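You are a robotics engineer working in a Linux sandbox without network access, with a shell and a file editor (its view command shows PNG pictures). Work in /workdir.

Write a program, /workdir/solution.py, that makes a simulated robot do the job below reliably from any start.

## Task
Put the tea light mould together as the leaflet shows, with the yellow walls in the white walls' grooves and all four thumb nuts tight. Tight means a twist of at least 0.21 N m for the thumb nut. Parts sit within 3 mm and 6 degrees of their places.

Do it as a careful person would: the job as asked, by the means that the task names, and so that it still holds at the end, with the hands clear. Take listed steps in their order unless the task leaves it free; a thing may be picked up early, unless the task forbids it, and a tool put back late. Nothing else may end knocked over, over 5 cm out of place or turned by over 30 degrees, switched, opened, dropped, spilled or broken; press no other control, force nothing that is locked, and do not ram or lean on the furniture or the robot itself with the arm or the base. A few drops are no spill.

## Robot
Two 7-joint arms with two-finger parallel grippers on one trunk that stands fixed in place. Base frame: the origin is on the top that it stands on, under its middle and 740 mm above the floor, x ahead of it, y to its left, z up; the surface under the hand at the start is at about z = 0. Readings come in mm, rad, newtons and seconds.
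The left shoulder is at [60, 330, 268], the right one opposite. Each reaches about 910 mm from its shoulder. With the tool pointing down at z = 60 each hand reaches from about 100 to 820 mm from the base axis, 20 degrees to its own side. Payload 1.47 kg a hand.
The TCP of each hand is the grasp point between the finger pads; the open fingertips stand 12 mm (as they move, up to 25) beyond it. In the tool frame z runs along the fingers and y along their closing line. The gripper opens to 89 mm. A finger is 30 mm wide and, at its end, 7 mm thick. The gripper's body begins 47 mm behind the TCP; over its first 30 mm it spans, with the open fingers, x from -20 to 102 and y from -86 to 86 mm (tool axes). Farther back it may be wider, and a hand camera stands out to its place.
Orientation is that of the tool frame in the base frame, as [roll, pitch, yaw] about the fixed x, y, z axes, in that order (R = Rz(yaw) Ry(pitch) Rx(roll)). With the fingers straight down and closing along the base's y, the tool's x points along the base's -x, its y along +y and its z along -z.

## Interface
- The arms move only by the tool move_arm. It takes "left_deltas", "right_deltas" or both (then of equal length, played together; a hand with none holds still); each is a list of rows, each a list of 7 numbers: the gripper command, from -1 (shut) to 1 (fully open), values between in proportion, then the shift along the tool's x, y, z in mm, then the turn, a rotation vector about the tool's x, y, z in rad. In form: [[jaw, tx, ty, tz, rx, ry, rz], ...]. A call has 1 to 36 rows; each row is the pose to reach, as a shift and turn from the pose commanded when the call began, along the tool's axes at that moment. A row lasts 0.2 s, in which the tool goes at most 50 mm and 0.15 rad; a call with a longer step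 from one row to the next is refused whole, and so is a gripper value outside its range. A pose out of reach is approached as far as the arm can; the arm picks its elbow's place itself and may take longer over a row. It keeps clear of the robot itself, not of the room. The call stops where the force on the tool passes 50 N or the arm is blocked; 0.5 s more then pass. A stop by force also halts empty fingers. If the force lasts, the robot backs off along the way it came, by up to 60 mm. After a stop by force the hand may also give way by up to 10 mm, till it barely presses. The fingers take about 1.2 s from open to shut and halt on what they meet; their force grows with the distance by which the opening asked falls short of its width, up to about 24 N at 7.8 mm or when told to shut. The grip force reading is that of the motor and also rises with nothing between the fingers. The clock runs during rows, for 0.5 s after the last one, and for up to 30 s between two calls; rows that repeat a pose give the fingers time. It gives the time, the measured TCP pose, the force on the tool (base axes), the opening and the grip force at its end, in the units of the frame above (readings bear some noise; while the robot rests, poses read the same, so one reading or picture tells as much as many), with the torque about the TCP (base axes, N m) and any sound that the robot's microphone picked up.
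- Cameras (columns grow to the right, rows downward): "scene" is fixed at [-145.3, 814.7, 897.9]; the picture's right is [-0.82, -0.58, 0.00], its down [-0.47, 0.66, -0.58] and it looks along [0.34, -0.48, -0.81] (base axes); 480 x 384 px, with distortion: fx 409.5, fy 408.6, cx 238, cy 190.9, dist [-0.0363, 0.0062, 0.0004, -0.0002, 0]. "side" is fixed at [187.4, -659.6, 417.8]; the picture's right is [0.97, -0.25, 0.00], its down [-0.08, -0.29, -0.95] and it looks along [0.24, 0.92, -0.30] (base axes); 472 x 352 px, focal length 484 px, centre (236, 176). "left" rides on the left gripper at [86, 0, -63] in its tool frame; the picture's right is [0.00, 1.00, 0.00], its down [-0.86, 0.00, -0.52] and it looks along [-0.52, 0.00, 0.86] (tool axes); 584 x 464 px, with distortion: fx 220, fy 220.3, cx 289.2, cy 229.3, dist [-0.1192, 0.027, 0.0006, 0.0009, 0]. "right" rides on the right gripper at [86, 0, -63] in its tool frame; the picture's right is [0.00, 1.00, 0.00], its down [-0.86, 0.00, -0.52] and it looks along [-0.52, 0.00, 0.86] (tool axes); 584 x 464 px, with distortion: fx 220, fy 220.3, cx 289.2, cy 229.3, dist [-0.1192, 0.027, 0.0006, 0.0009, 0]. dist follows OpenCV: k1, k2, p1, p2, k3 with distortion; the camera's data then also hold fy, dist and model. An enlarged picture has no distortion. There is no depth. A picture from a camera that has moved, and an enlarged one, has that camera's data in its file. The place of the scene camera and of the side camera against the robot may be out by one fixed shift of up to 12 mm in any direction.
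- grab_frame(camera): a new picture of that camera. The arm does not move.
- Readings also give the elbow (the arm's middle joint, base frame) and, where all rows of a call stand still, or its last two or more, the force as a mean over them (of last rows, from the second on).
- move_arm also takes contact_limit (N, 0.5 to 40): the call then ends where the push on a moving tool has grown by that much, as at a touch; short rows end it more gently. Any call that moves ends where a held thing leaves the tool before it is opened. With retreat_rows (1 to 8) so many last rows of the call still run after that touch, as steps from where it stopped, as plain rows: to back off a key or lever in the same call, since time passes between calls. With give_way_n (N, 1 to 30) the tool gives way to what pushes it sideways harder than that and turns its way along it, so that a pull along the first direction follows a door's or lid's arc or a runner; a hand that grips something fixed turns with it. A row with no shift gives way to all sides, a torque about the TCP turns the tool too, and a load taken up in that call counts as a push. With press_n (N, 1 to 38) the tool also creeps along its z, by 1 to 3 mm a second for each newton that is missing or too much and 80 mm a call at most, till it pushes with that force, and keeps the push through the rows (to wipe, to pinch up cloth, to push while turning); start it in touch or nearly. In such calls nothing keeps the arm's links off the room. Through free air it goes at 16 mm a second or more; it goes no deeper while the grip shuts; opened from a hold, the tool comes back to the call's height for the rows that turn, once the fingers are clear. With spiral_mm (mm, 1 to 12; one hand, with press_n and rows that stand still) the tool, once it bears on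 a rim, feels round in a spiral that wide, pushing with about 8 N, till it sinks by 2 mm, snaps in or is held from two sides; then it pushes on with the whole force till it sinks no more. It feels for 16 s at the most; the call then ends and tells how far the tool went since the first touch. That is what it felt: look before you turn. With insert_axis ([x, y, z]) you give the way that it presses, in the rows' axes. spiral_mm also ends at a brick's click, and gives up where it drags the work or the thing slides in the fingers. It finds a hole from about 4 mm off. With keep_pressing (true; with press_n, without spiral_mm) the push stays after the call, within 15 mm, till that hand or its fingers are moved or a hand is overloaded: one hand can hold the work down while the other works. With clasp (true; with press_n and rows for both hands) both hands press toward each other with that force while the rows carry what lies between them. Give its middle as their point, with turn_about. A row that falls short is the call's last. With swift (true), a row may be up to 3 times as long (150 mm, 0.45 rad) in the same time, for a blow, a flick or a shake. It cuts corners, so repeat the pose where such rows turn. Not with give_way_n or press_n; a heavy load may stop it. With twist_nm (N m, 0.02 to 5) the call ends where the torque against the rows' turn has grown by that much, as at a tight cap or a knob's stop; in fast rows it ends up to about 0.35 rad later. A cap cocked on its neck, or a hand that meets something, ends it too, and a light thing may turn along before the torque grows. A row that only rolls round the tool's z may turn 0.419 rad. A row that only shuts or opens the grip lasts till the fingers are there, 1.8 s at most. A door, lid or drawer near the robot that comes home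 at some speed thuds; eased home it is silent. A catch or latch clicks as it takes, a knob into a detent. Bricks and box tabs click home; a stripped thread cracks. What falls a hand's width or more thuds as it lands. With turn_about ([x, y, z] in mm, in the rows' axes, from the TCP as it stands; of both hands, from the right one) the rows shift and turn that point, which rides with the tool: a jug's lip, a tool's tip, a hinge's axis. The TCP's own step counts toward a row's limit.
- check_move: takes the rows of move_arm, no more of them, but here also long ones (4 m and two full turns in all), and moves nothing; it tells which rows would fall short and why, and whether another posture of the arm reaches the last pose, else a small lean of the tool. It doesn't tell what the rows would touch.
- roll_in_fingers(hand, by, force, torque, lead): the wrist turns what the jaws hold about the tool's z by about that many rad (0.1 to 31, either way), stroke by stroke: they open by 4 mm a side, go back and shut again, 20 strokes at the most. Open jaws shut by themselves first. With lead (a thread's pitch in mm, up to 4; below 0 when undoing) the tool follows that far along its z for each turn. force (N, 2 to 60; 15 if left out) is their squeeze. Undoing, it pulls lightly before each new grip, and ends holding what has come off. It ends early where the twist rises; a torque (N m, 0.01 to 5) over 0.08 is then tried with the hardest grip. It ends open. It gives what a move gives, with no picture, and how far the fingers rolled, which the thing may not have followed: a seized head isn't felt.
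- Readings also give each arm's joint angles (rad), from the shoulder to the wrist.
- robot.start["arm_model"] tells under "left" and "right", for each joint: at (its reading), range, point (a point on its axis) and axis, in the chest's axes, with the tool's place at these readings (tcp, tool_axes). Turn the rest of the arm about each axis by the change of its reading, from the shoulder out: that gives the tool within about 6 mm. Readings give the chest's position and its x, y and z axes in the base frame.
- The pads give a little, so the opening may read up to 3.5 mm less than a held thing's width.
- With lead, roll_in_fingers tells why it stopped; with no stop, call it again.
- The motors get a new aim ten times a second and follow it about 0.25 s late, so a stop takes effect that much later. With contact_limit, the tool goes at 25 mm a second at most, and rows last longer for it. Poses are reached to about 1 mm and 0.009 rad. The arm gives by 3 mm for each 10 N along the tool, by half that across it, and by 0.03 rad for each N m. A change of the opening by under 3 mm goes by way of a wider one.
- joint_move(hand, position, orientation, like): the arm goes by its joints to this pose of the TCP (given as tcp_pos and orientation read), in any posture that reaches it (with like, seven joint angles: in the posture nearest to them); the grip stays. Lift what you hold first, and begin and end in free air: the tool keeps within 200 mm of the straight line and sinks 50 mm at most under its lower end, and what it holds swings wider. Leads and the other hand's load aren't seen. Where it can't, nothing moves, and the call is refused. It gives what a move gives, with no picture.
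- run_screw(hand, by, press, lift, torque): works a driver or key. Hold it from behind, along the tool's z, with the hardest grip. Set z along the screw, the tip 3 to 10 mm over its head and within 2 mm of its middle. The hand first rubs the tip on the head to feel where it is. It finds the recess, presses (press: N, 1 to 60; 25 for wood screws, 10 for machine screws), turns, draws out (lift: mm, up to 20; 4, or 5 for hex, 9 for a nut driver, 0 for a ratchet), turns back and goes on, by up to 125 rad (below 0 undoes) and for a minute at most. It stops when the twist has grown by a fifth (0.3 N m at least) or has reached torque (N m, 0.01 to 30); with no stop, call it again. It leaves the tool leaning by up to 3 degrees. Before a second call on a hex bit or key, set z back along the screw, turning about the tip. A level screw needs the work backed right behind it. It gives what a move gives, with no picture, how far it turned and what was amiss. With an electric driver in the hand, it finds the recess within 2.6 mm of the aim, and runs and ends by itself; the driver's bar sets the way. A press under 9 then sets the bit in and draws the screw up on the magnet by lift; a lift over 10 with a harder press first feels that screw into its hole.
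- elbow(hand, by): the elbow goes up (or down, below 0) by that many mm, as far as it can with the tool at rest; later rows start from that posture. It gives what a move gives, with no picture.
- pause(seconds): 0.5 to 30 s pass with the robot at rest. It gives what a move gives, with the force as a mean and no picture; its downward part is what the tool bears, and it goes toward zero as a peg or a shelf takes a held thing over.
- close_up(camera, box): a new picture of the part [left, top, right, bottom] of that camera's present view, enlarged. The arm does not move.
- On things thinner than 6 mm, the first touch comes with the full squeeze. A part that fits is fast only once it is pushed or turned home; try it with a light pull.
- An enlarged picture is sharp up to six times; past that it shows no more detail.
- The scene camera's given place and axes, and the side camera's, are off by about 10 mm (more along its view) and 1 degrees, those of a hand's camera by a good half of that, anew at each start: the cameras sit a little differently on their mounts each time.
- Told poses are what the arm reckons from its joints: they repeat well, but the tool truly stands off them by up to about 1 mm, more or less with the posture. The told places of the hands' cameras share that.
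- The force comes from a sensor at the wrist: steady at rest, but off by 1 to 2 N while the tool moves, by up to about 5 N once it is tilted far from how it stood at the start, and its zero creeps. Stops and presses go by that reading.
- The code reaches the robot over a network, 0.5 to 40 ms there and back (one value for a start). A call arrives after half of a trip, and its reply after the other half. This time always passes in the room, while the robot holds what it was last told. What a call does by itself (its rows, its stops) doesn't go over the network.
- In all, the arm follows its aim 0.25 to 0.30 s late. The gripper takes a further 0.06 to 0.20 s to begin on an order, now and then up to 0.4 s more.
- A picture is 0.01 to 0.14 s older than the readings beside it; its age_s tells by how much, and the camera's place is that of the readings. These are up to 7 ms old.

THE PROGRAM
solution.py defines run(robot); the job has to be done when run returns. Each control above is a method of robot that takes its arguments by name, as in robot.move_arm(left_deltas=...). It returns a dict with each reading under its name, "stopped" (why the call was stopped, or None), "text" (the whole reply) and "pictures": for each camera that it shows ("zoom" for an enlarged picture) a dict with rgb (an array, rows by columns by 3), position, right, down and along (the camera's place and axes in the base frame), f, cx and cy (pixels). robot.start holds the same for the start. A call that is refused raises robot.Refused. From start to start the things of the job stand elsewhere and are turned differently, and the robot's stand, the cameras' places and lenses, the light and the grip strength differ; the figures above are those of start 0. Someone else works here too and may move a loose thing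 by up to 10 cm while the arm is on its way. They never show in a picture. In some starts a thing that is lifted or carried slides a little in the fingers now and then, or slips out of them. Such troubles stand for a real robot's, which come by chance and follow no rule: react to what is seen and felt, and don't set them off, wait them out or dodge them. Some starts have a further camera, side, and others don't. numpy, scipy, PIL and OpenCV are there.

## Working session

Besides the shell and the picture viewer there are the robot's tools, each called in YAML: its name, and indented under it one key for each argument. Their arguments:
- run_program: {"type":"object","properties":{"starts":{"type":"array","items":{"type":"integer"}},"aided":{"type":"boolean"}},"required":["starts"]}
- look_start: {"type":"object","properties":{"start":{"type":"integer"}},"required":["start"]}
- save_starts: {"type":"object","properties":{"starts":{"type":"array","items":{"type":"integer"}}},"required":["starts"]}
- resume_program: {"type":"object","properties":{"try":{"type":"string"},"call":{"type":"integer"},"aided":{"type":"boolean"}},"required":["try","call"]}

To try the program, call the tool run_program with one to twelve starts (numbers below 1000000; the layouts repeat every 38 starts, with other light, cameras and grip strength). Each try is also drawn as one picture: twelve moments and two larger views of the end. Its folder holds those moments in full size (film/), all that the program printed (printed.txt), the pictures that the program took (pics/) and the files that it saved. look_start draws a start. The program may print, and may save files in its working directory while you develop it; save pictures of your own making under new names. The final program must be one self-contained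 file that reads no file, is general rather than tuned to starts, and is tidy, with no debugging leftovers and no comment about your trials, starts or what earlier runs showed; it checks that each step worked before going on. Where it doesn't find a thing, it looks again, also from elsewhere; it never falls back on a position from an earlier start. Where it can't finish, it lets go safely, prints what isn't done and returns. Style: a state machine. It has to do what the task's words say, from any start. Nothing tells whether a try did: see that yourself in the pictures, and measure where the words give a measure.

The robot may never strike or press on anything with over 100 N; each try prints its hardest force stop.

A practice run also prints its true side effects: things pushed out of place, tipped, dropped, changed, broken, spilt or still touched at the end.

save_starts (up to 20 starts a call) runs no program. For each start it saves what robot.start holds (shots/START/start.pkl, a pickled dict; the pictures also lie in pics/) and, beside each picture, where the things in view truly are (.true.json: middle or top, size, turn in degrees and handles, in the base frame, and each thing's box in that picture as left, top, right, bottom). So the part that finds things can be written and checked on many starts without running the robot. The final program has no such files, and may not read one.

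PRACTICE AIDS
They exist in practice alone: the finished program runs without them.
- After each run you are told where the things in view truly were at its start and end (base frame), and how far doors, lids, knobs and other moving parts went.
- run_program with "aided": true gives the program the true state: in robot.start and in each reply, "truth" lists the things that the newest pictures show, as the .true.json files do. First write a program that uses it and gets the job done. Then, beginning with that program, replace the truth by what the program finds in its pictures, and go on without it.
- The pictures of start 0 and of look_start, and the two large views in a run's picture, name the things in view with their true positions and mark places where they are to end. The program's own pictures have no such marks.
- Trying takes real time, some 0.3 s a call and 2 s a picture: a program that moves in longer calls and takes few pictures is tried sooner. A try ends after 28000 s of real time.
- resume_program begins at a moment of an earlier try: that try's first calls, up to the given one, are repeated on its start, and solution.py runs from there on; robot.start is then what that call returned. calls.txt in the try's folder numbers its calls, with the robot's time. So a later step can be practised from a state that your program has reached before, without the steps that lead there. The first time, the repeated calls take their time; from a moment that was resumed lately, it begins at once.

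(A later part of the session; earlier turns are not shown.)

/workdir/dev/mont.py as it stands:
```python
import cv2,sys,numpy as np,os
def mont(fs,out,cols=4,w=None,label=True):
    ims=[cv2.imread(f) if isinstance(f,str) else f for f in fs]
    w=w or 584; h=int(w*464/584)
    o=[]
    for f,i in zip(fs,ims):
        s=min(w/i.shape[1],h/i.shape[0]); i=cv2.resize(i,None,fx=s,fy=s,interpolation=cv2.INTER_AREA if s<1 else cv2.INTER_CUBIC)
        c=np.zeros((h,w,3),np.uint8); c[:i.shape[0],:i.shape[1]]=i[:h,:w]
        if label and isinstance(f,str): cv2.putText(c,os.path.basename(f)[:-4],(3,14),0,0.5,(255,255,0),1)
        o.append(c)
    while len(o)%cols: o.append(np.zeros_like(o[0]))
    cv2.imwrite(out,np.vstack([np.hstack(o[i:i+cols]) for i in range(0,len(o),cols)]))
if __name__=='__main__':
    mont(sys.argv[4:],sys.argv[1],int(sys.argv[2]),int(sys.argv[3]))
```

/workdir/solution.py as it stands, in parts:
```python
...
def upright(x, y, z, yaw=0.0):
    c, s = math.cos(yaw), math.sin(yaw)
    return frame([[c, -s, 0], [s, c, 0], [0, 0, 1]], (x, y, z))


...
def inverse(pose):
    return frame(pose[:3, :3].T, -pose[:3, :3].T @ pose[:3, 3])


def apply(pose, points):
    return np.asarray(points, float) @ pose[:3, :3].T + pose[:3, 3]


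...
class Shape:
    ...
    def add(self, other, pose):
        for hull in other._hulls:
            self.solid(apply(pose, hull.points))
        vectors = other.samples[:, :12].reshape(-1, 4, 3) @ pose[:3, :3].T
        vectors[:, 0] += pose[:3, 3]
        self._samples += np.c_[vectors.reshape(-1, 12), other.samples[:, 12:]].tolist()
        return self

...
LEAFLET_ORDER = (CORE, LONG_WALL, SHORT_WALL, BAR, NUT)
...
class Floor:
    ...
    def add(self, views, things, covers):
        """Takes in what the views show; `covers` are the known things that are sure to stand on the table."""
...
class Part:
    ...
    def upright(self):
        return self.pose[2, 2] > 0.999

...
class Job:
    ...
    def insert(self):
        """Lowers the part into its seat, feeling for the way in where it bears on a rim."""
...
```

run_program:
  starts: [212,213,214,215,216,217,218,219,220,221,222,223]

```text
start 212: the program ran to its end; ended at 1249 s after 492 calls; force stops 0; side effects: none; picture: runs/040_start212/film.png
truly, at the start (base frame, mm): mould plate middle [247.0, 6.0, 39.0], turned -85.0 degrees; mould core middle [64.0, -117.0, 10.0], turned -86.0 degrees; long mould wall middle [294.0, 254.0, 20.0], turned -171.0 degrees; short mould wall middle [338.0, 185.0, 20.0], turned 85.0 degrees; clamp bar middle [302.0, -247.0, 16.0], turned -81.0 degrees; mould core middle [399.0, 61.0, 10.0], turned 22.0 degrees; long mould wall middle [486.0, 337.0, 20.0], turned 15.0 degrees; short mould wall middle [440.0, 183.0, 20.0], turned 24.0 degrees; clamp bar middle [313.0, -320.0, 16.0], turned -81.0 degrees; thumb nut middle [155.0, -213.0, 8.0], turned -132.0 degrees; thumb nut middle [327.0, -170.0, 8.0], turned -175.0 degrees; thumb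 nut middle [146.0, -379.0, 8.0], turned 60.0 degrees; thumb nut middle [535.0, -275.0, 8.0], turned 6.0 degrees; mould leaflet middle [576.0, 5.0, 133.0], turned -91.0 degrees; clamp bar rest middle [307.0, -284.0, 6.0], turned -81.0 degrees
truly, at the end (base frame, mm): mould plate middle [244.0, 5.0, 39.0], turned -85.0 degrees; mould core middle [241.0, 39.0, 30.0], turned -82.0 degrees; long mould wall middle [282.0, 8.0, 40.0], turned 95.0 degrees; short mould wall middle [237.0, 81.0, 40.0], turned 95.0 degrees; clamp bar middle [253.0, -85.0, 64.0], turned -85.0 degrees; mould core middle [247.0, -28.0, 30.0], turned -2.0 degrees; long mould wall middle [206.0, 2.0, 40.0], turned -84.0 degrees; short mould wall middle [251.0, -71.0, 40.0], turned 95.0 degrees; clamp bar middle [235.0, 98.0, 64.0], turned -84.0 degrees; thumb nut middle [273.0, 101.0, 75.0], turned 130.0 degrees; thumb nut middle [291.0, -82.0, 75.0], turned 165.0 degrees; thumb nut middle [198.0, 93.0, 75.0], turned -83.0 degrees; thumb nut middle [215.0, -90.0, 75.0], turned 56.0 degrees; resin clock face middle [286.0, -500.0, 46.0], turned -65.0 degrees
Setback in grasp: the mould core is no longer between the fingers
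The mould is put together and all four nuts are tight.

start 213: the program ran to its end; ended at 1459 s after 621 calls; force stops 0; side effects: none; picture: runs/040_start213/film.png
truly, at the start (base frame, mm): mould plate middle [359.0, -2.0, 39.0], turned -162.0 degrees; mould core middle [95.0, -223.0, 10.0], turned -105.0 degrees; long mould wall middle [374.0, 247.0, 20.0], turned 179.0 degrees; short mould wall middle [107.0, 189.0, 20.0], turned 177.0 degrees; clamp bar middle [298.0, -205.0, 16.0], turned -92.0 degrees; mould core middle [114.0, -100.0, 10.0], turned 36.0 degrees; long mould wall middle [390.0, 316.0, 20.0], turned 14.0 degrees; short mould wall middle [216.0, 180.0, 20.0], turned -73.0 degrees; clamp bar middle [296.0, -279.0, 16.0], turned -92.0 degrees; thumb nut middle [98.0, 47.0, 8.0], turned -106.0 degrees; thumb nut middle [315.0, -145.0, 8.0], turned -14.0 degrees; thumb nut middle [500.0, -225.0, 8.0], turned -180.0 degrees; thumb nut middle [404.0, -296.0, 8.0], turned 82.0 degrees; mould leaflet middle [614.0, 42.0, 133.0], turned -90.0 degrees; clamp bar rest middle [297.0, -242.0, 6.0], turned -92.0 degrees; resin clock face middle [336.0, -450.0, 46.0], turned -65.0 degrees
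truly, at the end (base frame, mm): mould plate middle [358.0, -4.0, 39.0], turned -161.0 degrees; mould core middle [389.0, 7.0, 30.0], turned -71.0 degrees; long mould wall middle [346.0, 32.0, 40.0], turned -161.0 degrees; short mould wall middle [431.0, 20.0, 40.0], turned -161.0 degrees; clamp bar middle [445.0, 26.0, 64.0], turned 19.0 degrees; mould core middle [325.0, -16.0, 30.0], turned 14.0 degrees; long mould wall middle [371.0, -41.0, 40.0], turned 19.0 degrees; short mould wall middle [286.0, -29.0, 40.0], turned 19.0 degrees; clamp bar middle [271.0, -34.0, 64.0], turned 19.0 degrees; thumb nut middle [432.0, 61.0, 75.0], turned 162.0 degrees; thumb nut middle [283.0, -70.0, 75.0], turned -45.0 degrees; thumb nut middle [457.0, -11.0, 75.0], turned 162.0 degrees; thumb nut middle [258.0, 2.0, 75.0], turned 81.0 degrees; resin clock face middle [336.0, -450.0, 46.0], turned -65.0 degrees
Setback in carry: the arm was stopped in row 1 (left hand): the held thing left the tool; the commanded pose is now the measured one
Setback in carry: the arm was stopped in row 2 (right hand): the held thing left the tool; the commanded pose is now the measured one
Setback in align: the plate is not where it was
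Setback in align: the plate is not where it was
Setback in insert: the thumb nut stopped 7.8 mm over its seat
The mould is put together and all four nuts are tight.

start 214: the program ran to its end; ended at 1340 s after 566 calls; force stops 0; side effects: none; picture: runs/040_start214/film.png
truly, at the start (base frame, mm): mould plate middle [237.0, 145.0, 39.0], turned -130.0 degrees; mould core middle [435.0, -22.0, 10.0], turned 99.0 degrees; long mould wall middle [122.0, 428.0, 20.0], turned -3.0 degrees; short mould wall middle [371.0, 461.0, 20.0], turned 84.0 degrees; clamp bar middle [261.0, -126.0, 16.0], turned -127.0 degrees; mould core middle [386.0, -119.0, 10.0], turned -58.0 degrees; long mould wall middle [307.0, 349.0, 20.0], turned 16.0 degrees; short mould wall middle [524.0, 414.0, 20.0], turned -92.0 degrees; clamp bar middle [216.0, -185.0, 16.0], turned -127.0 degrees; thumb nut middle [431.0, 186.0, 8.0], turned -46.0 degrees; thumb nut middle [366.0, -200.0, 8.0], turned -106.0 degrees; thumb nut middle [133.0, -81.0, 8.0], turned -48.0 degrees; thumb nut middle [198.0, -46.0, 8.0], turned 79.0 degrees; mould leaflet middle [580.0, 115.0, 133.0], turned -90.0 degrees; clamp bar rest middle [238.0, -155.0, 6.0], turned -127.0 degrees
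truly, at the end (base frame, mm): mould plate middle [237.0, 145.0, 39.0], turned -129.0 degrees; mould core middle [258.0, 172.0, 30.0], turned 119.0 degrees; long mould wall middle [207.0, 169.0, 40.0], turned -130.0 degrees; short mould wall middle [285.0, 203.0, 40.0], turned 51.0 degrees; clamp bar middle [178.0, 75.0, 64.0], turned -129.0 degrees; mould core middle [215.0, 119.0, 30.0], turned -53.0 degrees; long mould wall middle [266.0, 120.0, 40.0], turned 51.0 degrees; short mould wall middle [188.0, 86.0, 40.0], turned -129.0 degrees; clamp bar middle [296.0, 216.0, 64.0], turned -129.0 degrees; thumb nut middle [324.0, 192.0, 75.0], turned -80.0 degrees; thumb nut middle [266.0, 240.0, 75.0], turned -106.0 degrees; thumb nut middle [149.0, 98.0, 75.0], turned -80.0 degrees; thumb nut middle [208.0, 50.0, 75.0], turned 45.0 degrees; resin clock face middle [286.0, -400.0, 46.0], turned -65.0 degrees; stud holder middle [296.0, -833.0, 6.0], turned -90.0 degrees
Setback in insert: the short wall stopped 40.4 mm over its seat
Setback in carry: the arm was stopped in row 21 (left hand): the held thing left the tool; the commanded pose is now the measured one
Setback in insert: the short wall stopped 40.1 mm over its seat
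Setback in align: the thumb nut is not seen as it should be in the fingers
The mould is put together and all four nuts are tight.

start 215: the program ran to its end; ended at 1238 s after 506 calls; force stops 0; side effects: none; picture: runs/040_start215/film.png
truly, at the start (base frame, mm): mould plate middle [321.0, 95.0, 39.0], turned -88.0 degrees; mould core middle [233.0, -126.0, 10.0], turned 136.0 degrees; long mould wall middle [130.0, 62.0, 20.0], turned 68.0 degrees; short mould wall middle [380.0, 398.0, 20.0], turned -95.0 degrees; clamp bar middle [308.0, -204.0, 16.0], turned -75.0 degrees; mould core middle [471.0, 129.0, 10.0], turned -34.0 degrees; long mould wall middle [267.0, 321.0, 20.0], turned -23.0 degrees; short mould wall middle [475.0, 315.0, 20.0], turned 95.0 degrees; clamp bar middle [326.0, -276.0, 16.0], turned -75.0 degrees; thumb nut middle [509.0, -264.0, 8.0], turned 153.0 degrees; thumb nut middle [173.0, -230.0, 8.0], turned -178.0 degrees; thumb nut middle [463.0, 5.0, 8.0], turned 16.0 degrees; thumb nut middle [431.0, -237.0, 8.0], turned -113.0 degrees; clamp bar rest middle [317.0, -240.0, 6.0], turned -75.0 degrees; mould leaflet middle [630.0, 65.0, 133.0], turned -90.0 degrees; resin clock face middle [336.0, -450.0, 46.0], turned -65.0 degrees
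truly, at the end (base frame, mm): mould plate middle [318.0, 94.0, 39.0], turned -90.0 degrees; mould core middle [318.0, 60.0, 30.0], turned 28.0 degrees; long mould wall middle [279.0, 94.0, 40.0], turned -89.0 degrees; short mould wall middle [318.0, 18.0, 40.0], turned -90.0 degrees; clamp bar middle [318.0, 2.0, 64.0], turned -90.0 degrees; mould core middle [317.0, 128.0, 30.0], turned -49.0 degrees; long mould wall middle [356.0, 94.0, 40.0], turned 90.0 degrees; short mould wall middle [316.0, 170.0, 40.0], turned 90.0 degrees; clamp bar middle [317.0, 186.0, 64.0], turned -90.0 degrees; thumb nut middle [355.0, 186.0, 75.0], turned 162.0 degrees; thumb nut middle [279.0, 185.0, 75.0], turned 138.0 degrees; thumb nut middle [357.0, 2.0, 75.0], turned -3.0 degrees; thumb nut middle [281.0, 1.0, 75.0], turned -101.0 degrees; resin clock face middle [336.0, -450.0, 46.0], turned -65.0 degrees; clock face block middle [336.0, -450.0, 20.0], turned -90.0 degrees
Setback in grasp: the arm was stopped in row 7 (left hand): the held thing left the tool; the commanded pose is now the measured one
Setback in carry: there is no room for the arm
The mould is put together and all four nuts are tight.

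start 216: the program ran to its end; ended at 1519 s after 693 calls; force stops 0; side effects: none; picture: runs/040_start216/film.png
truly, at the start (base frame, mm): mould plate middle [370.0, 60.0, 39.0], turned 118.0 degrees; mould core middle [281.0, -189.0, 10.0], turned 93.0 degrees; long mould wall middle [363.0, 232.0, 20.0], turned -179.0 degrees; short mould wall middle [193.0, 192.0, 20.0], turned 80.0 degrees; clamp bar middle [387.0, -184.0, 16.0], turned -86.0 degrees; mould core middle [204.0, 138.0, 10.0], turned 90.0 degrees; long mould wall middle [374.0, 374.0, 20.0], turned 176.0 degrees; short mould wall middle [487.0, 284.0, 20.0], turned 55.0 degrees; clamp bar middle [392.0, -258.0, 16.0], turned -86.0 degrees; thumb nut middle [577.0, -240.0, 8.0], turned 148.0 degrees; thumb nut middle [227.0, -291.0, 8.0], turned 162.0 degrees; thumb nut middle [497.0, -255.0, 8.0], turned -65.0 degrees; thumb nut middle [145.0, -82.0, 8.0], turned 79.0 degrees; mould leaflet middle [626.0, 27.0, 133.0], turned -88.0 degrees; clamp bar rest middle [390.0, -221.0, 6.0], turned -86.0 degrees
truly, at the end (base frame, mm): mould plate middle [367.0, 59.0, 39.0], turned 119.0 degrees; mould core middle [384.0, 30.0, 30.0], turned 122.0 degrees; long mould wall middle [334.0, 40.0, 40.0], turned -61.0 degrees; short mould wall middle [404.0, -9.0, 40.0], turned 119.0 degrees; clamp bar middle [412.0, -21.0, 64.0], turned -61.0 degrees; mould core middle [351.0, 89.0, 30.0], turned 103.0 degrees; long mould wall middle [401.0, 77.0, 40.0], turned 119.0 degrees; short mould wall middle [331.0, 125.0, 40.0], turned -61.0 degrees; clamp bar middle [323.0, 140.0, 64.0], turned -61.0 degrees; thumb nut middle [290.0, 121.0, 75.0], turned -177.0 degrees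; thumb nut middle [356.0, 158.0, 75.0], turned 160.0 degrees; thumb nut middle [445.0, -3.0, 75.0], turned -71.0 degrees; thumb nut middle [379.0, -40.0, 75.0], turned 14.0 degrees; resin clock face middle [336.0, -450.0, 46.0], turned -65.0 degrees
Setback in carry: the arm was stopped in row 1 (right hand): the held thing left the tool; the commanded pose is now the measured one
Setback in approach: there is no room for the arm
Setback in choose: it found no way there; nothing moved
Setback in approach: there is no room for the arm
The mould is put together and all four nuts are tight.

start 217: the program ran to its end; ended at 1259 s after 499 calls; force stops 0; side effects: none; picture: runs/040_start217/film.png
truly, at the start (base frame, mm): mould plate middle [309.0, 285.0, 39.0], turned 175.0 degrees; mould core middle [154.0, 132.0, 10.0], turned -67.0 degrees; long mould wall middle [294.0, 399.0, 20.0], turned 179.0 degrees; short mould wall middle [372.0, 532.0, 20.0], turned 72.0 degrees; clamp bar middle [215.0, -1.0, 16.0], turned -111.0 degrees; mould core middle [348.0, 81.0, 10.0], turned -128.0 degrees; long mould wall middle [177.0, 463.0, 20.0], turned 3.0 degrees; short mould wall middle [60.0, 531.0, 20.0], turned 80.0 degrees; clamp bar middle [189.0, -70.0, 16.0], turned -111.0 degrees; thumb nut middle [188.0, -172.0, 8.0], turned -27.0 degrees; thumb nut middle [356.0, -44.0, 8.0], turned 75.0 degrees; thumb nut middle [319.0, 160.0, 8.0], turned 52.0 degrees; thumb nut middle [478.0, -98.0, 8.0], turned -160.0 degrees; mould leaflet middle [569.0, 216.0, 133.0], turned -93.0 degrees; clamp bar rest middle [202.0, -36.0, 6.0], turned -111.0 degrees
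truly, at the end (base frame, mm): mould plate middle [308.0, 283.0, 39.0], turned 175.0 degrees; mould core middle [274.0, 286.0, 30.0], turned -13.0 degrees; long mould wall middle [311.0, 321.0, 40.0], turned 175.0 degrees; short mould wall middle [384.0, 277.0, 40.0], turned -5.0 degrees; clamp bar middle [400.0, 275.0, 64.0], turned -5.0 degrees; mould core middle [342.0, 281.0, 30.0], turned -88.0 degrees; long mould wall middle [304.0, 245.0, 40.0], turned -5.0 degrees; short mould wall middle [232.0, 289.0, 40.0], turned 175.0 degrees; clamp bar middle [216.0, 291.0, 64.0], turned 175.0 degrees; thumb nut middle [220.0, 329.0, 75.0], turned 56.0 degrees; thumb nut middle [403.0, 313.0, 75.0], turned 67.0 degrees; thumb nut middle [396.0, 237.0, 75.0], turned 39.0 degrees; thumb nut middle [213.0, 254.0, 75.0], turned -78.0 degrees; stud holder middle [296.0, -733.0, 6.0], turned -90.0 degrees; clock movement middle [220.0, -855.0, 27.0], turned -90.0 degrees
Setback in insert: the thumb nut stopped 13.1 mm over its seat
Setback in insert: the thumb nut stopped 15.0 mm over its seat
Setback in insert: the thumb nut stopped 16.2 mm over its seat
The mould is put together and all four nuts are tight.

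start 218: the program ran to its end; ended at 1583 s after 491 calls; force stops 0; side effects: none; picture: runs/040_start218/film.png
truly, at the start (base frame, mm): mould plate middle [293.0, 44.0, 39.0], turned -97.0 degrees; mould core middle [139.0, -34.0, 10.0], turned -16.0 degrees; long mould wall middle [226.0, 406.0, 20.0], turned -1.0 degrees; short mould wall middle [335.0, 248.0, 20.0], turned 74.0 degrees; clamp bar middle [270.0, -222.0, 16.0], turned -93.0 degrees; mould core middle [450.0, -169.0, 10.0], turned 15.0 degrees; long mould wall middle [300.0, 348.0, 20.0], turned 173.0 degrees; short mould wall middle [523.0, 381.0, 20.0], turned 1.0 degrees; clamp bar middle [267.0, -296.0, 16.0], turned -93.0 degrees; thumb nut middle [453.0, -328.0, 8.0], turned 91.0 degrees; thumb nut middle [443.0, -37.0, 8.0], turned -138.0 degrees; thumb nut middle [439.0, -238.0, 8.0], turned 160.0 degrees; thumb nut middle [420.0, 43.0, 8.0], turned -151.0 degrees; mould leaflet middle [630.0, 65.0, 133.0], turned -90.0 degrees; clamp bar rest middle [269.0, -259.0, 6.0], turned -93.0 degrees
truly, at the end (base frame, mm): mould plate middle [289.0, 45.0, 39.0], turned -99.0 degrees; mould core middle [294.0, 79.0, 30.0], turned -10.0 degrees; long mould wall middle [251.0, 51.0, 40.0], turned -99.0 degrees; short mould wall middle [300.0, 121.0, 40.0], turned 81.0 degrees; clamp bar middle [275.0, -45.0, 64.0], turned -99.0 degrees; mould core middle [284.0, 12.0, 30.0], turned 6.0 degrees; long mould wall middle [327.0, 39.0, 40.0], turned 81.0 degrees; short mould wall middle [277.0, -30.0, 40.0], turned -99.0 degrees; clamp bar middle [304.0, 137.0, 64.0], turned -99.0 degrees; thumb nut middle [265.0, 142.0, 75.0], turned 114.0 degrees; thumb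 nut middle [313.0, -51.0, 75.0], turned -176.0 degrees; thumb nut middle [238.0, -40.0, 75.0], turned 53.0 degrees; thumb nut middle [341.0, 131.0, 75.0], turned 173.0 degrees; resin clock face middle [336.0, -450.0, 46.0], turned -65.0 degrees; clock face block middle [336.0, -450.0, 20.0], turned -90.0 degrees
Setback in tighten: the nut did not come tight: the grip shut on nothing
The mould is put together and all four nuts are tight.

start 219: the program ran to its end; ended at 1068 s after 378 calls; force stops 0; side effects: none; picture: runs/040_start219/film.png
truly, at the start (base frame, mm): mould plate middle [337.0, 323.0, 39.0], turned -90.0 degrees; mould core middle [522.0, 42.0, 10.0], turned -173.0 degrees; long mould wall middle [334.0, 558.0, 20.0], turned -179.0 degrees; short mould wall middle [137.0, 667.0, 20.0], turned -42.0 degrees; clamp bar middle [314.0, 139.0, 16.0], turned -70.0 degrees; mould core middle [466.0, 336.0, 10.0], turned 118.0 degrees; long mould wall middle [185.0, 606.0, 20.0], turned -178.0 degrees; short mould wall middle [201.0, 422.0, 20.0], turned 87.0 degrees; clamp bar middle [339.0, 70.0, 16.0], turned -70.0 degrees; thumb nut middle [149.0, 136.0, 8.0], turned 71.0 degrees; thumb nut middle [472.0, 133.0, 8.0], turned 158.0 degrees; thumb nut middle [459.0, 273.0, 8.0], turned -41.0 degrees; thumb nut middle [437.0, 4.0, 8.0], turned -85.0 degrees; clamp bar rest middle [326.0, 104.0, 6.0], turned -70.0 degrees; resin clock face middle [336.0, -150.0, 46.0], turned -65.0 degrees
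truly, at the end (base frame, mm): mould plate middle [336.0, 323.0, 39.0], turned -90.0 degrees; mould core middle [336.0, 289.0, 30.0], turned -143.0 degrees; long mould wall middle [374.0, 323.0, 40.0], turned 90.0 degrees; short mould wall middle [335.0, 399.0, 40.0], turned -90.0 degrees; clamp bar middle [336.0, 231.0, 64.0], turned -90.0 degrees; mould core middle [336.0, 357.0, 30.0], turned 103.0 degrees; long mould wall middle [297.0, 322.0, 40.0], turned -90.0 degrees; short mould wall middle [336.0, 246.0, 40.0], turned -90.0 degrees; clamp bar middle [335.0, 415.0, 64.0], turned -90.0 degrees; thumb nut middle [298.0, 415.0, 75.0], turned 108.0 degrees; thumb nut middle [298.0, 231.0, 75.0], turned 132.0 degrees; thumb nut middle [374.0, 231.0, 75.0], turned -90.0 degrees; thumb nut middle [374.0, 415.0, 75.0], turned -68.0 degrees; clock movement middle [270.0, -705.0, 27.0], turned -90.0 degrees; stud holder middle [346.0, -583.0, 6.0], turned -90.0 degrees; clock hand holder middle [421.0, -705.0, 10.0], turned -90.0 degrees
The mould is put together and all four nuts are tight.

start 220: the program ran to its end; ended at 1213 s after 432 calls; force stops 0; side effects: none; picture: runs/040_start220/film.png
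truly, at the start (base frame, mm): mould plate middle [268.0, 105.0, 39.0], turned 7.0 degrees; mould core middle [293.0, 264.0, 10.0], turned -19.0 degrees; long mould wall middle [281.0, 380.0, 20.0], turned 173.0 degrees; short mould wall middle [268.0, 499.0, 20.0], turned 66.0 degrees; clamp bar middle [281.0, -87.0, 16.0], turned -98.0 degrees; mould core middle [487.0, 1.0, 10.0], turned 171.0 degrees; long mould wall middle [340.0, 440.0, 20.0], turned 178.0 degrees; short mould wall middle [412.0, 269.0, 20.0], turned -42.0 degrees; clamp bar middle [271.0, -160.0, 16.0], turned -98.0 degrees; thumb nut middle [137.0, -211.0, 8.0], turned -142.0 degrees; thumb nut middle [458.0, -193.0, 8.0], turned -79.0 degrees; thumb nut middle [596.0, -116.0, 8.0], turned 2.0 degrees; thumb nut middle [447.0, -124.0, 8.0], turned 17.0 degrees; clamp bar rest middle [276.0, -124.0, 6.0], turned -98.0 degrees; mould leaflet middle [630.0, 223.0, 133.0], turned -91.0 degrees
truly, at the end (base frame, mm): mould plate middle [264.0, 101.0, 39.0], turned 8.0 degrees; mould core middle [298.0, 106.0, 30.0], turned -26.0 degrees; long mould wall middle [269.0, 63.0, 40.0], turned 7.0 degrees; short mould wall middle [188.0, 91.0, 40.0], turned 7.0 degrees; clamp bar middle [174.0, 88.0, 64.0], turned -173.0 degrees; mould core middle [231.0, 96.0, 30.0], turned 179.0 degrees; long mould wall middle [259.0, 139.0, 40.0], turned -173.0 degrees; short mould wall middle [340.0, 111.0, 40.0], turned -173.0 degrees; clamp bar middle [356.0, 114.0, 64.0], turned -173.0 degrees; thumb nut middle [168.0, 126.0, 75.0], turned -160.0 degrees; thumb nut middle [350.0, 151.0, 75.0], turned -95.0 degrees; thumb nut middle [178.0, 51.0, 75.0], turned 11.0 degrees; thumb nut middle [361.0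, 75.0, 75.0], turned -5.0 degrees; stud holder middle [346.0, -783.0, 6.0], turned -90.0 degrees
The mould is put together and all four nuts are tight.

start 221: the program ran to its end; ended at 1439 s after 589 calls; force stops 0; side effects: none; picture: runs/040_start221/film.png
truly, at the start (base frame, mm): mould plate middle [273.0, 31.0, 39.0], turned -89.0 degrees; mould core middle [130.0, 49.0, 10.0], turned 179.0 degrees; long mould wall middle [286.0, 208.0, 20.0], turned 179.0 degrees; short mould wall middle [81.0, 211.0, 20.0], turned -54.0 degrees; clamp bar middle [321.0, -274.0, 16.0], turned -93.0 degrees; mould core middle [134.0, -76.0, 10.0], turned 23.0 degrees; long mould wall middle [423.0, 303.0, 20.0], turned 5.0 degrees; short mould wall middle [424.0, 154.0, 20.0], turned -69.0 degrees; clamp bar middle [318.0, -348.0, 16.0], turned -93.0 degrees; thumb nut middle [389.0, 64.0, 8.0], turned -68.0 degrees; thumb nut middle [389.0, -145.0, 8.0], turned 176.0 degrees; thumb nut middle [115.0, -221.0, 8.0], turned -60.0 degrees; thumb nut middle [425.0, -49.0, 8.0], turned 56.0 degrees; mould leaflet middle [580.0, 15.0, 133.0], turned -90.0 degrees; clamp bar rest middle [320.0, -311.0, 6.0], turned -93.0 degrees
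truly, at the end (base frame, mm): mould plate middle [273.0, 31.0, 39.0], turned -89.0 degrees; mould core middle [272.0, 65.0, 30.0], turned -149.0 degrees; long mould wall middle [311.0, 31.0, 40.0], turned 91.0 degrees; short mould wall middle [274.0, -46.0, 40.0], turned 91.0 degrees; clamp bar middle [276.0, -61.0, 64.0], turned -89.0 degrees; mould core middle [273.0, -3.0, 30.0], turned 40.0 degrees; long mould wall middle [235.0, 29.0, 40.0], turned -89.0 degrees; short mould wall middle [271.0, 107.0, 40.0], turned -89.0 degrees; clamp bar middle [270.0, 122.0, 64.0], turned -89.0 degrees; thumb nut middle [309.0, 123.0, 75.0], turned -96.0 degrees; thumb nut middle [313.0, -61.0, 75.0], turned 150.0 degrees; thumb nut middle [233.0, 122.0, 75.0], turned 97.0 degrees; thumb nut middle [237.0, -62.0, 75.0], turned 1.0 degrees; resin clock face middle [286.0, -500.0, 46.0], turned -65.0 degrees
Setback in set_down: the arm was stopped in row 6 (right hand): the held thing left the tool; the commanded pose is now the measured one
Setback in approach: the arm cannot get there
Setback in align: the plate is not where it was
The mould is put together and all four nuts are tight.

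start 222: the program ran to its end; ended at 1466 s after 553 calls; force stops 0; side effects: none; picture: runs/040_start222/film.png
truly, at the start (base frame, mm): mould plate middle [253.0, 19.0, 39.0], turned 171.0 degrees; mould core middle [231.0, -367.0, 10.0], turned -59.0 degrees; long mould wall middle [436.0, 87.0, 20.0], turned -87.0 degrees; short mould wall middle [304.0, 386.0, 20.0], turned -61.0 degrees; clamp bar middle [216.0, -142.0, 16.0], turned -126.0 degrees; mould core middle [468.0, -213.0, 10.0], turned 45.0 degrees; long mould wall middle [206.0, 251.0, 20.0], turned 87.0 degrees; short mould wall middle [516.0, 368.0, 20.0], turned 148.0 degrees; clamp bar middle [173.0, -202.0, 16.0], turned -126.0 degrees; thumb nut middle [342.0, -275.0, 8.0], turned 71.0 degrees; thumb nut middle [431.0, -152.0, 8.0], turned -174.0 degrees; thumb nut middle [427.0, -89.0, 8.0], turned -36.0 degrees; thumb nut middle [318.0, -351.0, 8.0], turned 99.0 degrees; mould leaflet middle [595.0, 101.0, 133.0], turned -93.0 degrees; clamp bar rest middle [194.0, -172.0, 6.0], turned -126.0 degrees
truly, at the end (base frame, mm): mould plate middle [253.0, 23.0, 39.0], turned 174.0 degrees; mould core middle [219.0, 26.0, 30.0], turned -64.0 degrees; long mould wall middle [250.0, -15.0, 40.0], turned -6.0 degrees; short mould wall middle [178.0, 30.0, 40.0], turned 175.0 degrees; clamp bar middle [162.0, 31.0, 64.0], turned 174.0 degrees; mould core middle [287.0, 19.0, 30.0], turned 100.0 degrees; long mould wall middle [257.0, 61.0, 40.0], turned 174.0 degrees; short mould wall middle [330.0, 15.0, 40.0], turned 174.0 degrees; clamp bar middle [344.0, 15.0, 64.0], turned 174.0 degrees; thumb nut middle [158.0, -6.0, 75.0], turned 90.0 degrees;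 thumb nut middle [348.0, 52.0, 75.0], turned 164.0 degrees; thumb nut middle [341.0, -24.0, 75.0], turned -79.0 degrees; thumb nut middle [165.0, 70.0, 75.0], turned 134.0 degrees; resin clock face middle [336.0, -450.0, 46.0], turned -65.0 degrees; clock face block middle [336.0, -450.0, 20.0], turned -90.0 degrees
Setback in align: the plate is not where it was
Setback in verify: the clamp bar is not seen where it was left
Setback in approach: there is no room for the arm
Setback in approach: the arm cannot get there
The mould is put together and all four nuts are tight.

start 223: the program ran to its end; ended at 1166 s after 449 calls; force stops 0; side effects: none; picture: runs/040_start223/film.png
truly, at the start (base frame, mm): mould plate middle [281.0, 15.0, 39.0], turned -90.0 degrees; mould core middle [152.0, -13.0, 10.0], turned -27.0 degrees; long mould wall middle [393.0, 144.0, 20.0], turned 90.0 degrees; short mould wall middle [134.0, 131.0, 20.0], turned 110.0 degrees; clamp bar middle [345.0, -188.0, 16.0], turned -121.0 degrees; mould core middle [173.0, -184.0, 10.0], turned 92.0 degrees; long mould wall middle [444.0, 260.0, 20.0], turned -82.0 degrees; short mould wall middle [175.0, 240.0, 20.0], turned -55.0 degrees; clamp bar middle [307.0, -252.0, 16.0], turned -121.0 degrees; thumb nut middle [401.0, -43.0, 8.0], turned 143.0 degrees; thumb nut middle [163.0, -305.0, 8.0], turned 117.0 degrees; thumb nut middle [314.0, -365.0, 8.0], turned 160.0 degrees; thumb nut middle [534.0, -247.0, 8.0], turned -145.0 degrees; mould leaflet middle [580.0, 43.0, 133.0], turned -90.0 degrees; clamp bar rest middle [326.0, -220.0, 6.0], turned -121.0 degrees; resin clock face middle [286.0, -500.0, 46.0], turned -65.0 degrees
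truly, at the end (base frame, mm): mould plate middle [281.0, 15.0, 39.0], turned -90.0 degrees; mould core middle [281.0, -19.0, 30.0], turned -27.0 degrees; long mould wall middle [319.0, 14.0, 40.0], turned 90.0 degrees; short mould wall middle [280.0, 91.0, 40.0], turned 90.0 degrees; clamp bar middle [281.0, -77.0, 64.0], turned -90.0 degrees; mould core middle [280.0, 49.0, 30.0], turned 33.0 degrees; long mould wall middle [243.0, 14.0, 40.0], turned -90.0 degrees; short mould wall middle [282.0, -62.0, 40.0], turned -90.0 degrees; clamp bar middle [281.0, 106.0, 64.0], turned -90.0 degrees; thumb nut middle [319.0, -77.0, 75.0], turned 88.0 degrees; thumb nut middle [242.0, 107.0, 75.0], turned -23.0 degrees; thumb nut middle [318.0, 107.0, 75.0], turned 117.0 degrees; thumb nut middle [243.0, -77.0, 75.0], turned -98.0 degrees; resin clock face middle [286.0, -500.0, 46.0], turned -65.0 degrees
Setback in verify: the short wall is not seen where it was left
The mould is put together and all four nuts are tight.
```

```bash
cd /workdir; cat > tmp/ends040.py <<'EOF'
import numpy as np, math
# plate, core, long, short, bar, core, long, short, bar, 4 nuts : x, y, z, turn
E={
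212:"244 5 39 -85;241 39 30 -82;282 8 40 95;237 81 40 95;253 -85 64 -85;247 -28 30 -2;206 2 40 -84;251 -71 40 95;235 98 64 -84;273 101 75 0;291 -82 75 0;198 93 75 0;215 -90 75 0",
213:"358 -4 39 -161;389 7 30 0;346 32 40 -161;431 20 40 -161;445 26 64 19;325 -16 30 0;371 -41 40 19;286 -29 40 19;271 -34 64 19;432 61 75 0;283 -70 75 0;457 -11 75 0;258 2 75 0",
214:"237 145 39 -129;258 172 30 0;207 169 40 -130;285 203 40 51;178 75 64 -129;215 119 30 0;266 120 40 51;188 86 40 -129;296 216 64 -129;324 192 75 0;266 240 75 0;149 98 75 0;208 50 75 0",
215:"318 94 39 -90;318 60 30 0;279 94 40 -89;318 18 40 -90;318 2 64 -90;317 128 30 0;356 94 40 90;316 170 40 90;317 186 64 -90;355 186 75 0;279 185 75 0;357 2 75 0;281 1 75 0",
216:"367 59 39 119;384 30 30 0;334 40 40 -61;404 -9 40 119;412 -21 64 -61;351 89 30 0;401 77 40 119;331 125 40 -61;323 140 64 -61;290 121 75 0;356 158 75 0;445 -3 75 0;379 -40 75 0",
217:"308 283 39 175;274 286 30 0;311 321 40 175;384 277 40 -5;400 275 64 -5;342 281 30 0;304 245 40 -5;232 289 40 175;216 291 64 175;220 329 75 0;403 313 75 0;396 237 75 0;213 254 75 0",
218:"289 45 39 -99;294 79 30 0;251 51 40 -99;300 121 40 81;275 -45 64 -99;284 12 30 0;327 39 40 81;277 -30 40 -99;304 137 64 -99;265 142 75 0;313 -51 75 0;238 -40 75 0;341 131 75 0",
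219:"336 323 39 -90;336 289 30 0;374 323 40 90;335 399 40 -90;336 231 64 -90;336 357 30 0;297 322 40 -90;336 246 40 -90;335 415 64 -90;298 415 75 0;298 231 75 0;374 231 75 0;374 415 75 0",
220:"264 101 39 8;298 106 30 0;269 63 40 7;188 91 40 7;174 88 64 -173;231 96 30 0;259 139 40 -173;340 111 40 -173;356 114 64 -173;168 126 75 0;350 151 75 0;178 51 75 0;361 75 75 0",
221:"273 31 39 -89;272 65 30 0;311 31 40 91;274 -46 40 91;276 -61 64 -89;273 -3 30 0;235 29 40 -89;271 107 40 -89;270 122 64 -89;309 123 75 0;313 -61 75 0;233 122 75 0;237 -62 75 0",
222:"253 23 39 174;219 26 30 0;250 -15 40 -6;178 30 40 175;162 31 64 174;287 19 30 0;257 61 40 174;330 15 40 174;344 15 64 174;158 -6 75 0;348 52 75 0;341 -24 75 0;165 70 75 0",
223:"281 15 39 -90;281 -19 30 0;319 14 40 90;280 91 40 90;281 -77 64 -90;280 49 30 0;243 14 40 -90;282 -62 40 -90;281 106 64 -90;319 -77 75 0;242 107 75 0;318 107 75 0;243 -77 75 0",
}
import sys; sys.path.insert(0,'.')
import solution as S
kinds=[S.CORE,S.LONG,S.SHORT,S.BAR]*2+[S.NUT]*4 if hasattr(S,'LONG') else [*S.LEAFLET_ORDER[:4]]*2+[S.NUT]*4
print([(k.name,[np.round(s[:3,3],1).tolist() for s in k.seats]) for k in S.LEAFLET_ORDER])
for st,t in E.items():
    a=np.array([[float(v) for v in p.split()] for p in t.split(';')])
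    P=S.upright(a[0,0],a[0,1],0,math.radians(a[0,3])); worst=0; wa=0; ys=[]; used=set()
    for k,p in zip(kinds,a[1:]):
        q=S.apply(S.inverse(P),[p[:3]])[0]
        d=[np.linalg.norm(q[:2]-s[:2,3]) for s in k.seats]; i=int(np.argmin(d)); used.add((k.name,i%len(k.seats), tuple(np.round(k.seats[i][:2,3]))))
        worst=max(worst,d[i])
        if not k.round:
            sy=math.degrees(math.atan2(k.seats[i][1,0],k.seats[i][0,0]))
            e=(p[3]-a[0,3]+90)%180-90
            wa=max(wa,abs(e))
            if 'long' in k.name: ys.append((round(q[1]),round((p[3]-a[0,3])%360)))
    print(st,'worst offset %.1f mm, worst turn %.0f deg'%(worst,wa),'seats filled',len(used),'long walls (y, turn)',ys)
EOF
python3 tmp/ends040.py
```

```text
[('mould core', [[34.0, 0.0, 29.5], [-34.0, 0.0, 29.5]]), ('long wall', [[0.0, -38.0, 40.0], [0.0, 38.0, 40.0]]), ('short wall', [[77.0, 0.0, 40.0], [-77.0, 0.0, 40.0]]), ('clamp bar', [[92.0, 0.0, 64.0], [-92.0, 0.0, 64.0]]), ('thumb nut', [[92.0, 38.0, 75.5], [-92.0, -38.0, 75.5], [92.0, -38.0, 75.5], [-92.0, 38.0, 75.5]])]
212 worst offset 1.9 mm, worst turn 1 deg seats filled 12 long walls (y, turn) [(38, 180), (-38, 1)]
213 worst offset 1.3 mm, worst turn 0 deg seats filled 12 long walls (y, turn) [(-38, 0), (39, 180)]
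214 worst offset 1.9 mm, worst turn 1 deg seats filled 12 long walls (y, turn) [(-38, 359), (38, 180)]
215 worst offset 2.2 mm, worst turn 1 deg seats filled 12 long walls (y, turn) [(-39, 1), (38, 180)]
216 worst offset 1.9 mm, worst turn 0 deg seats filled 12 long walls (y, turn) [(38, 180), (-38, 0)]
217 worst offset 1.0 mm, worst turn 0 deg seats filled 12 long walls (y, turn) [(-38, 0), (38, 180)]
218 worst offset 1.3 mm, worst turn 0 deg seats filled 12 long walls (y, turn) [(-38, 0), (38, 180)]
219 worst offset 1.4 mm, worst turn 0 deg seats filled 12 long walls (y, turn) [(38, 180), (-39, 0)]
220 worst offset 1.3 mm, worst turn 1 deg seats filled 12 long walls (y, turn) [(-38, 359), (38, 179)]
221 worst offset 1.7 mm, worst turn 0 deg seats filled 12 long walls (y, turn) [(38, 180), (-38, 0)]
222 worst offset 1.9 mm, worst turn 1 deg seats filled 12 long walls (y, turn) [(38, 180), (-38, 0)]
223 worst offset 1.4 mm, worst turn 0 deg seats filled 12 long walls (y, turn) [(38, 180), (-38, 0)]
```

```bash
cd /workdir; fs=""; for s in $(seq 212 223); do f=$(ls runs/040_start$s/pics/*_zoom.png | tail -1); cp $f tmp/last_$s.png; fs="$fs tmp/last_$s.png"; done; python3 dev/mont.py tmp/last040.png 4 440 $fs; grep -n "roll_in" runs/040_start218/calls.txt; tail -3 runs/040_start218/calls.txt; cat dev/mkresume.py | head -40
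```

```text
293:293 424.0 s roll_in_fingers
295:295 506.9 s roll_in_fingers
297:297 526.6 s roll_in_fingers
299:299 545.8 s roll_in_fingers
330:330 666.9 s roll_in_fingers
332:332 736.5 s roll_in_fingers
334:334 755.1 s roll_in_fingers
365:365 866.9 s roll_in_fingers
367:367 936.9 s roll_in_fingers
369:369 1009.2 s roll_in_fingers
371:371 1073.2 s roll_in_fingers
446:446 1255.6 s roll_in_fingers
448:448 1331.1 s roll_in_fingers
450:450 1353.9 s roll_in_fingers
452:452 1371.0 s roll_in_fingers
480:480 1460.1 s roll_in_fingers
482:482 1527.6 s roll_in_fingers
484:484 1559.2 s roll_in_fingers
486:486 1573.7 s roll_in_fingers
489 1577.3 s close_up
490 1577.6 s check_move
491 1582.7 s move_arm
"""mkresume.py RUN:START call  -> dev/_state.py : job state at the first state boundary at or after that call (OWN source)."""
import sys,os,io,glob,pickle,base64,zlib,types; sys.path.insert(0,'/workdir/dev')
import replay
RUN,at=sys.argv[1],int(sys.argv[2]); num,st=RUN.split(':')
src=open(glob.glob(f'/workdir/runs/{int(num):03d}_start{st}/solution.py')[0]).read()
i=src.index('# ---- development recorder'); j=src.index("print(_tb.format_exc()[-900:])")+len("print(_tb.format_exc()[-900:])")
m=types.ModuleType('M'); sys.modules['M']=m; ns=m.__dict__; exec(src[:i]+src[j:],ns)
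P=replay.Player(replay.load(RUN)); Job=ns['Job']
class Got(BaseException): pass
names=[n for n in ('survey','choose','approach','grasp','carry','align','insert','tighten','release','verify','recover','finish','set_down','inspect','search') if hasattr(Job,n)]
def wrapf(n,f):
    def g(s):
        if P.n>=at: raise Got(s,n)
        return f(s)
    g.__name__=n; return g
for n in names: setattr(Job,n,wrapf(n,getattr(Job,n)))
try: ns['run'](P)
except Got as e: job,state=e.args
class Pk(pickle.Pickler):
    def persistent_id(s,o):
        if o is P: return 'robot'
        if isinstance(o,(ns['Shape'],ns['Kind'])):
            for k,v in ns.items():
                if v is o: return k
            for k,v in ns.items():
                if getattr(v,'shape',None) is o: return k+'.shape'
            return 'None'
        if isinstance(o,ns['View']): return 'None'
f=io.BytesIO(); Pk(f).dump(job.__dict__)
open('/workdir/dev/_state.py','w').write(f'''# ---- resume hook ----
import pickle as _p2, io as _io, base64 as _b, zlib as _z
_STATE={base64.b64encode(zlib.compress(f.getvalue()))!r}
def _init(s,robot):
    class U(_p2.Unpickler):
        def persistent_load(u,k): return robot if k=='robot' else eval(k,globals())
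        def find_class(u,mod,n): return globals()[n] if mod=='M' else super().find_class(mod,n)
    s.__dict__.update(U(_io.BytesIO(_z.decompress(_b.b64decode(_STATE)))).load())
    s._first=True
    if '_patch' in globals(): _patch(s)
Job.__init__=_init
```

View /workdir/tmp/last040.png

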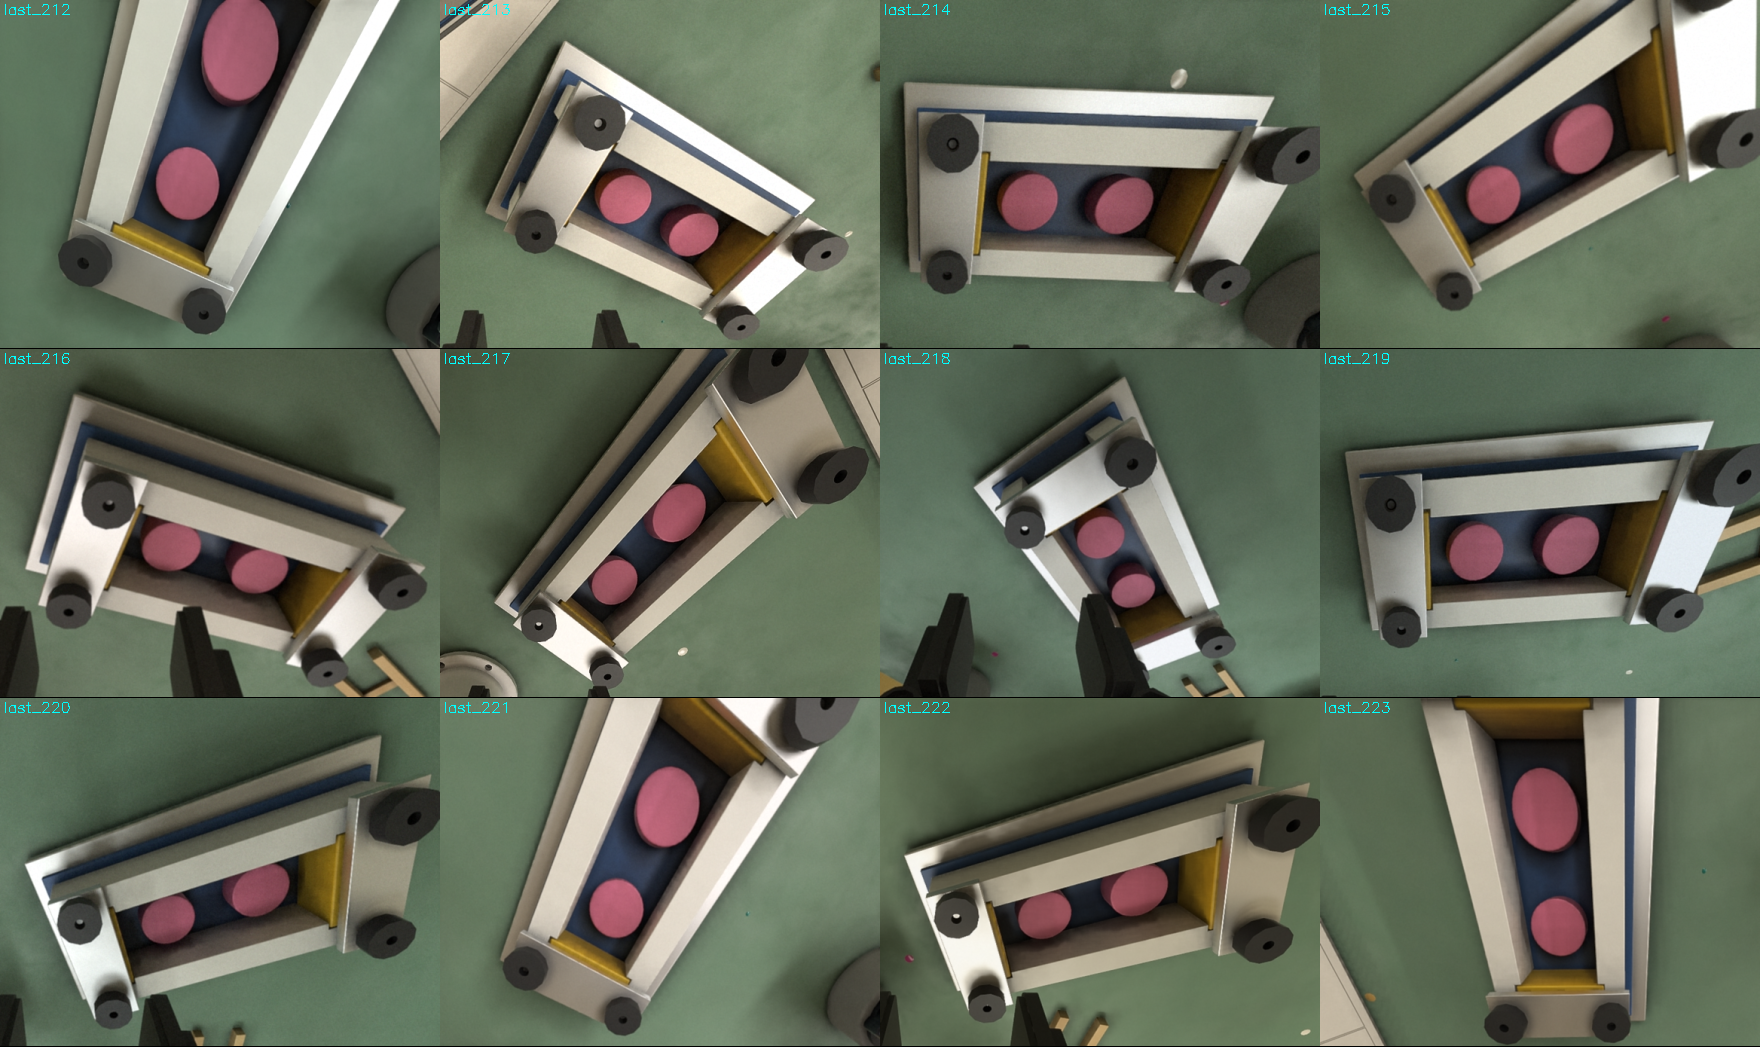

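```bash
cd /workdir; sed -n 335,450p runs/040_start218/calls.txt | awk '{printf "%s:%s:%s  ", $1,$2,$4} NR%6==0{print ""}'; echo; ls runs/040_start218/pics/*.png | tail -32
```

```text
335:756.4:move_arm  336:758.6:move_arm  337:758.6:close_up  338:762.5:check_move  339:767.3:move_arm  340:767.3:check_move  
341:767.3:check_move  342:767.4:check_move  343:770.8:move_arm  344:770.8:check_move  345:771.9:pause  346:771.9:grab_frame  
347:773.0:move_arm  348:775.8:move_arm  349:775.8:grab_frame  350:777.2:move_arm  351:779.2:move_arm  352:779.2:check_move  
353:781.5:move_arm  354:781.6:check_move  355:782.6:pause  356:782.6:close_up  357:783.5:move_arm  358:784.6:move_arm  
359:785.6:pause  360:785.7:close_up  361:786.5:move_arm  362:788.1:move_arm  363:789.4:move_arm  364:806.2:move_arm  
365:866.9:roll_in_fingers  366:872.6:move_arm  367:936.9:roll_in_fingers  368:942.9:move_arm  369:1009.2:roll_in_fingers  370:1015.1:move_arm  
371:1073.2:roll_in_fingers  372:1074.2:pause  373:1075.8:move_arm  374:1077.9:move_arm  375:1078.0:check_move  376:1083.9:move_arm  
377:1085.3:move_arm  378:1085.4:check_move  379:1092.8:move_arm  380:1093.8:pause  381:1093.8:grab_frame  382:1093.9:check_move  
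383:1097.1:move_arm  384:1098.1:pause  385:1098.1:grab_frame  386:1098.2:check_move  387:1101.4:move_arm  388:1102.4:pause  
389:1102.4:grab_frame  390:1102.5:check_move  391:1105.6:move_arm  392:1106.6:pause  393:1106.7:grab_frame  394:1129.2:check_move  
395:1134.1:move_arm  396:1134.1:check_move  397:1134.2:check_move  398:1134.3:check_move  399:1140.6:move_arm  400:1141.8:elbow  
401:1143.6:elbow  402:1143.6:check_move  403:1144.6:pause  404:1144.6:grab_frame  405:1146.0:move_arm  406:1148.8:move_arm  
407:1148.8:grab_frame  408:1150.2:move_arm  409:1152.2:move_arm  410:1152.2:check_move  411:1155.5:move_arm  412:1157.1:elbow  
413:1157.1:check_move  414:1158.1:pause  415:1158.1:close_up  416:1159.9:move_arm  417:1162.7:move_arm  418:1163.8:move_arm  
419:1166.0:move_arm  420:1166.0:grab_frame  421:1169.8:check_move  422:1169.9:check_move  423:1169.9:check_move  424:1174.1:move_arm  
425:1175.5:elbow  426:1175.5:check_move  427:1176.5:pause  428:1176.6:grab_frame  429:1177.8:move_arm  430:1180.7:move_arm  
431:1180.7:grab_frame  432:1182.2:move_arm  433:1184.1:move_arm  434:1184.2:check_move  435:1186.3:move_arm  436:1186.3:check_move  
437:1187.3:pause  438:1187.3:close_up  439:1188.2:move_arm  440:1189.4:move_arm  441:1190.4:pause  442:1190.4:close_up  
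443:1191.2:move_arm  444:1193.1:move_arm  445:1194.5:move_arm  446:1255.6:roll_in_fingers  447:1261.8:move_arm  448:1331.1:roll_in_fingers  
449:1337.3:move_arm  450:1353.9:roll_in_fingers  
runs/040_start218/pics/308_right.png
runs/040_start218/pics/311_right.png
runs/040_start218/pics/318_zoom.png
runs/040_start218/pics/322_zoom.png
runs/040_start218/pics/340_zoom.png
runs/040_start218/pics/349_left.png
runs/040_start218/pics/352_left.png
runs/040_start218/pics/360_zoom.png
runs/040_start218/pics/364_zoom.png
runs/040_start218/pics/378_zoom.png
runs/040_start218/pics/387_right.png
runs/040_start218/pics/391_right.png
runs/040_start218/pics/398_zoom.png
runs/040_start218/pics/402_zoom.png
runs/040_start218/pics/427_left.png
runs/040_start218/pics/431_left.png
runs/040_start218/pics/435_left.png
runs/040_start218/pics/439_left.png
runs/040_start218/pics/451_right.png
runs/040_start218/pics/454_right.png
runs/040_start218/pics/462_zoom.png
runs/040_start218/pics/467_right.png
runs/040_start218/pics/475_right.png
runs/040_start218/pics/478_right.png
runs/040_start218/pics/485_zoom.png
runs/040_start218/pics/489_zoom.png
runs/040_start218/pics/505_zoom.png
runs/040_start218/pics/512_right.png
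runs/040_start218/pics/515_right.png
runs/040_start218/pics/522_zoom.png
runs/040_start218/pics/526_zoom.png
runs/040_start218/pics/541_zoom.png
```

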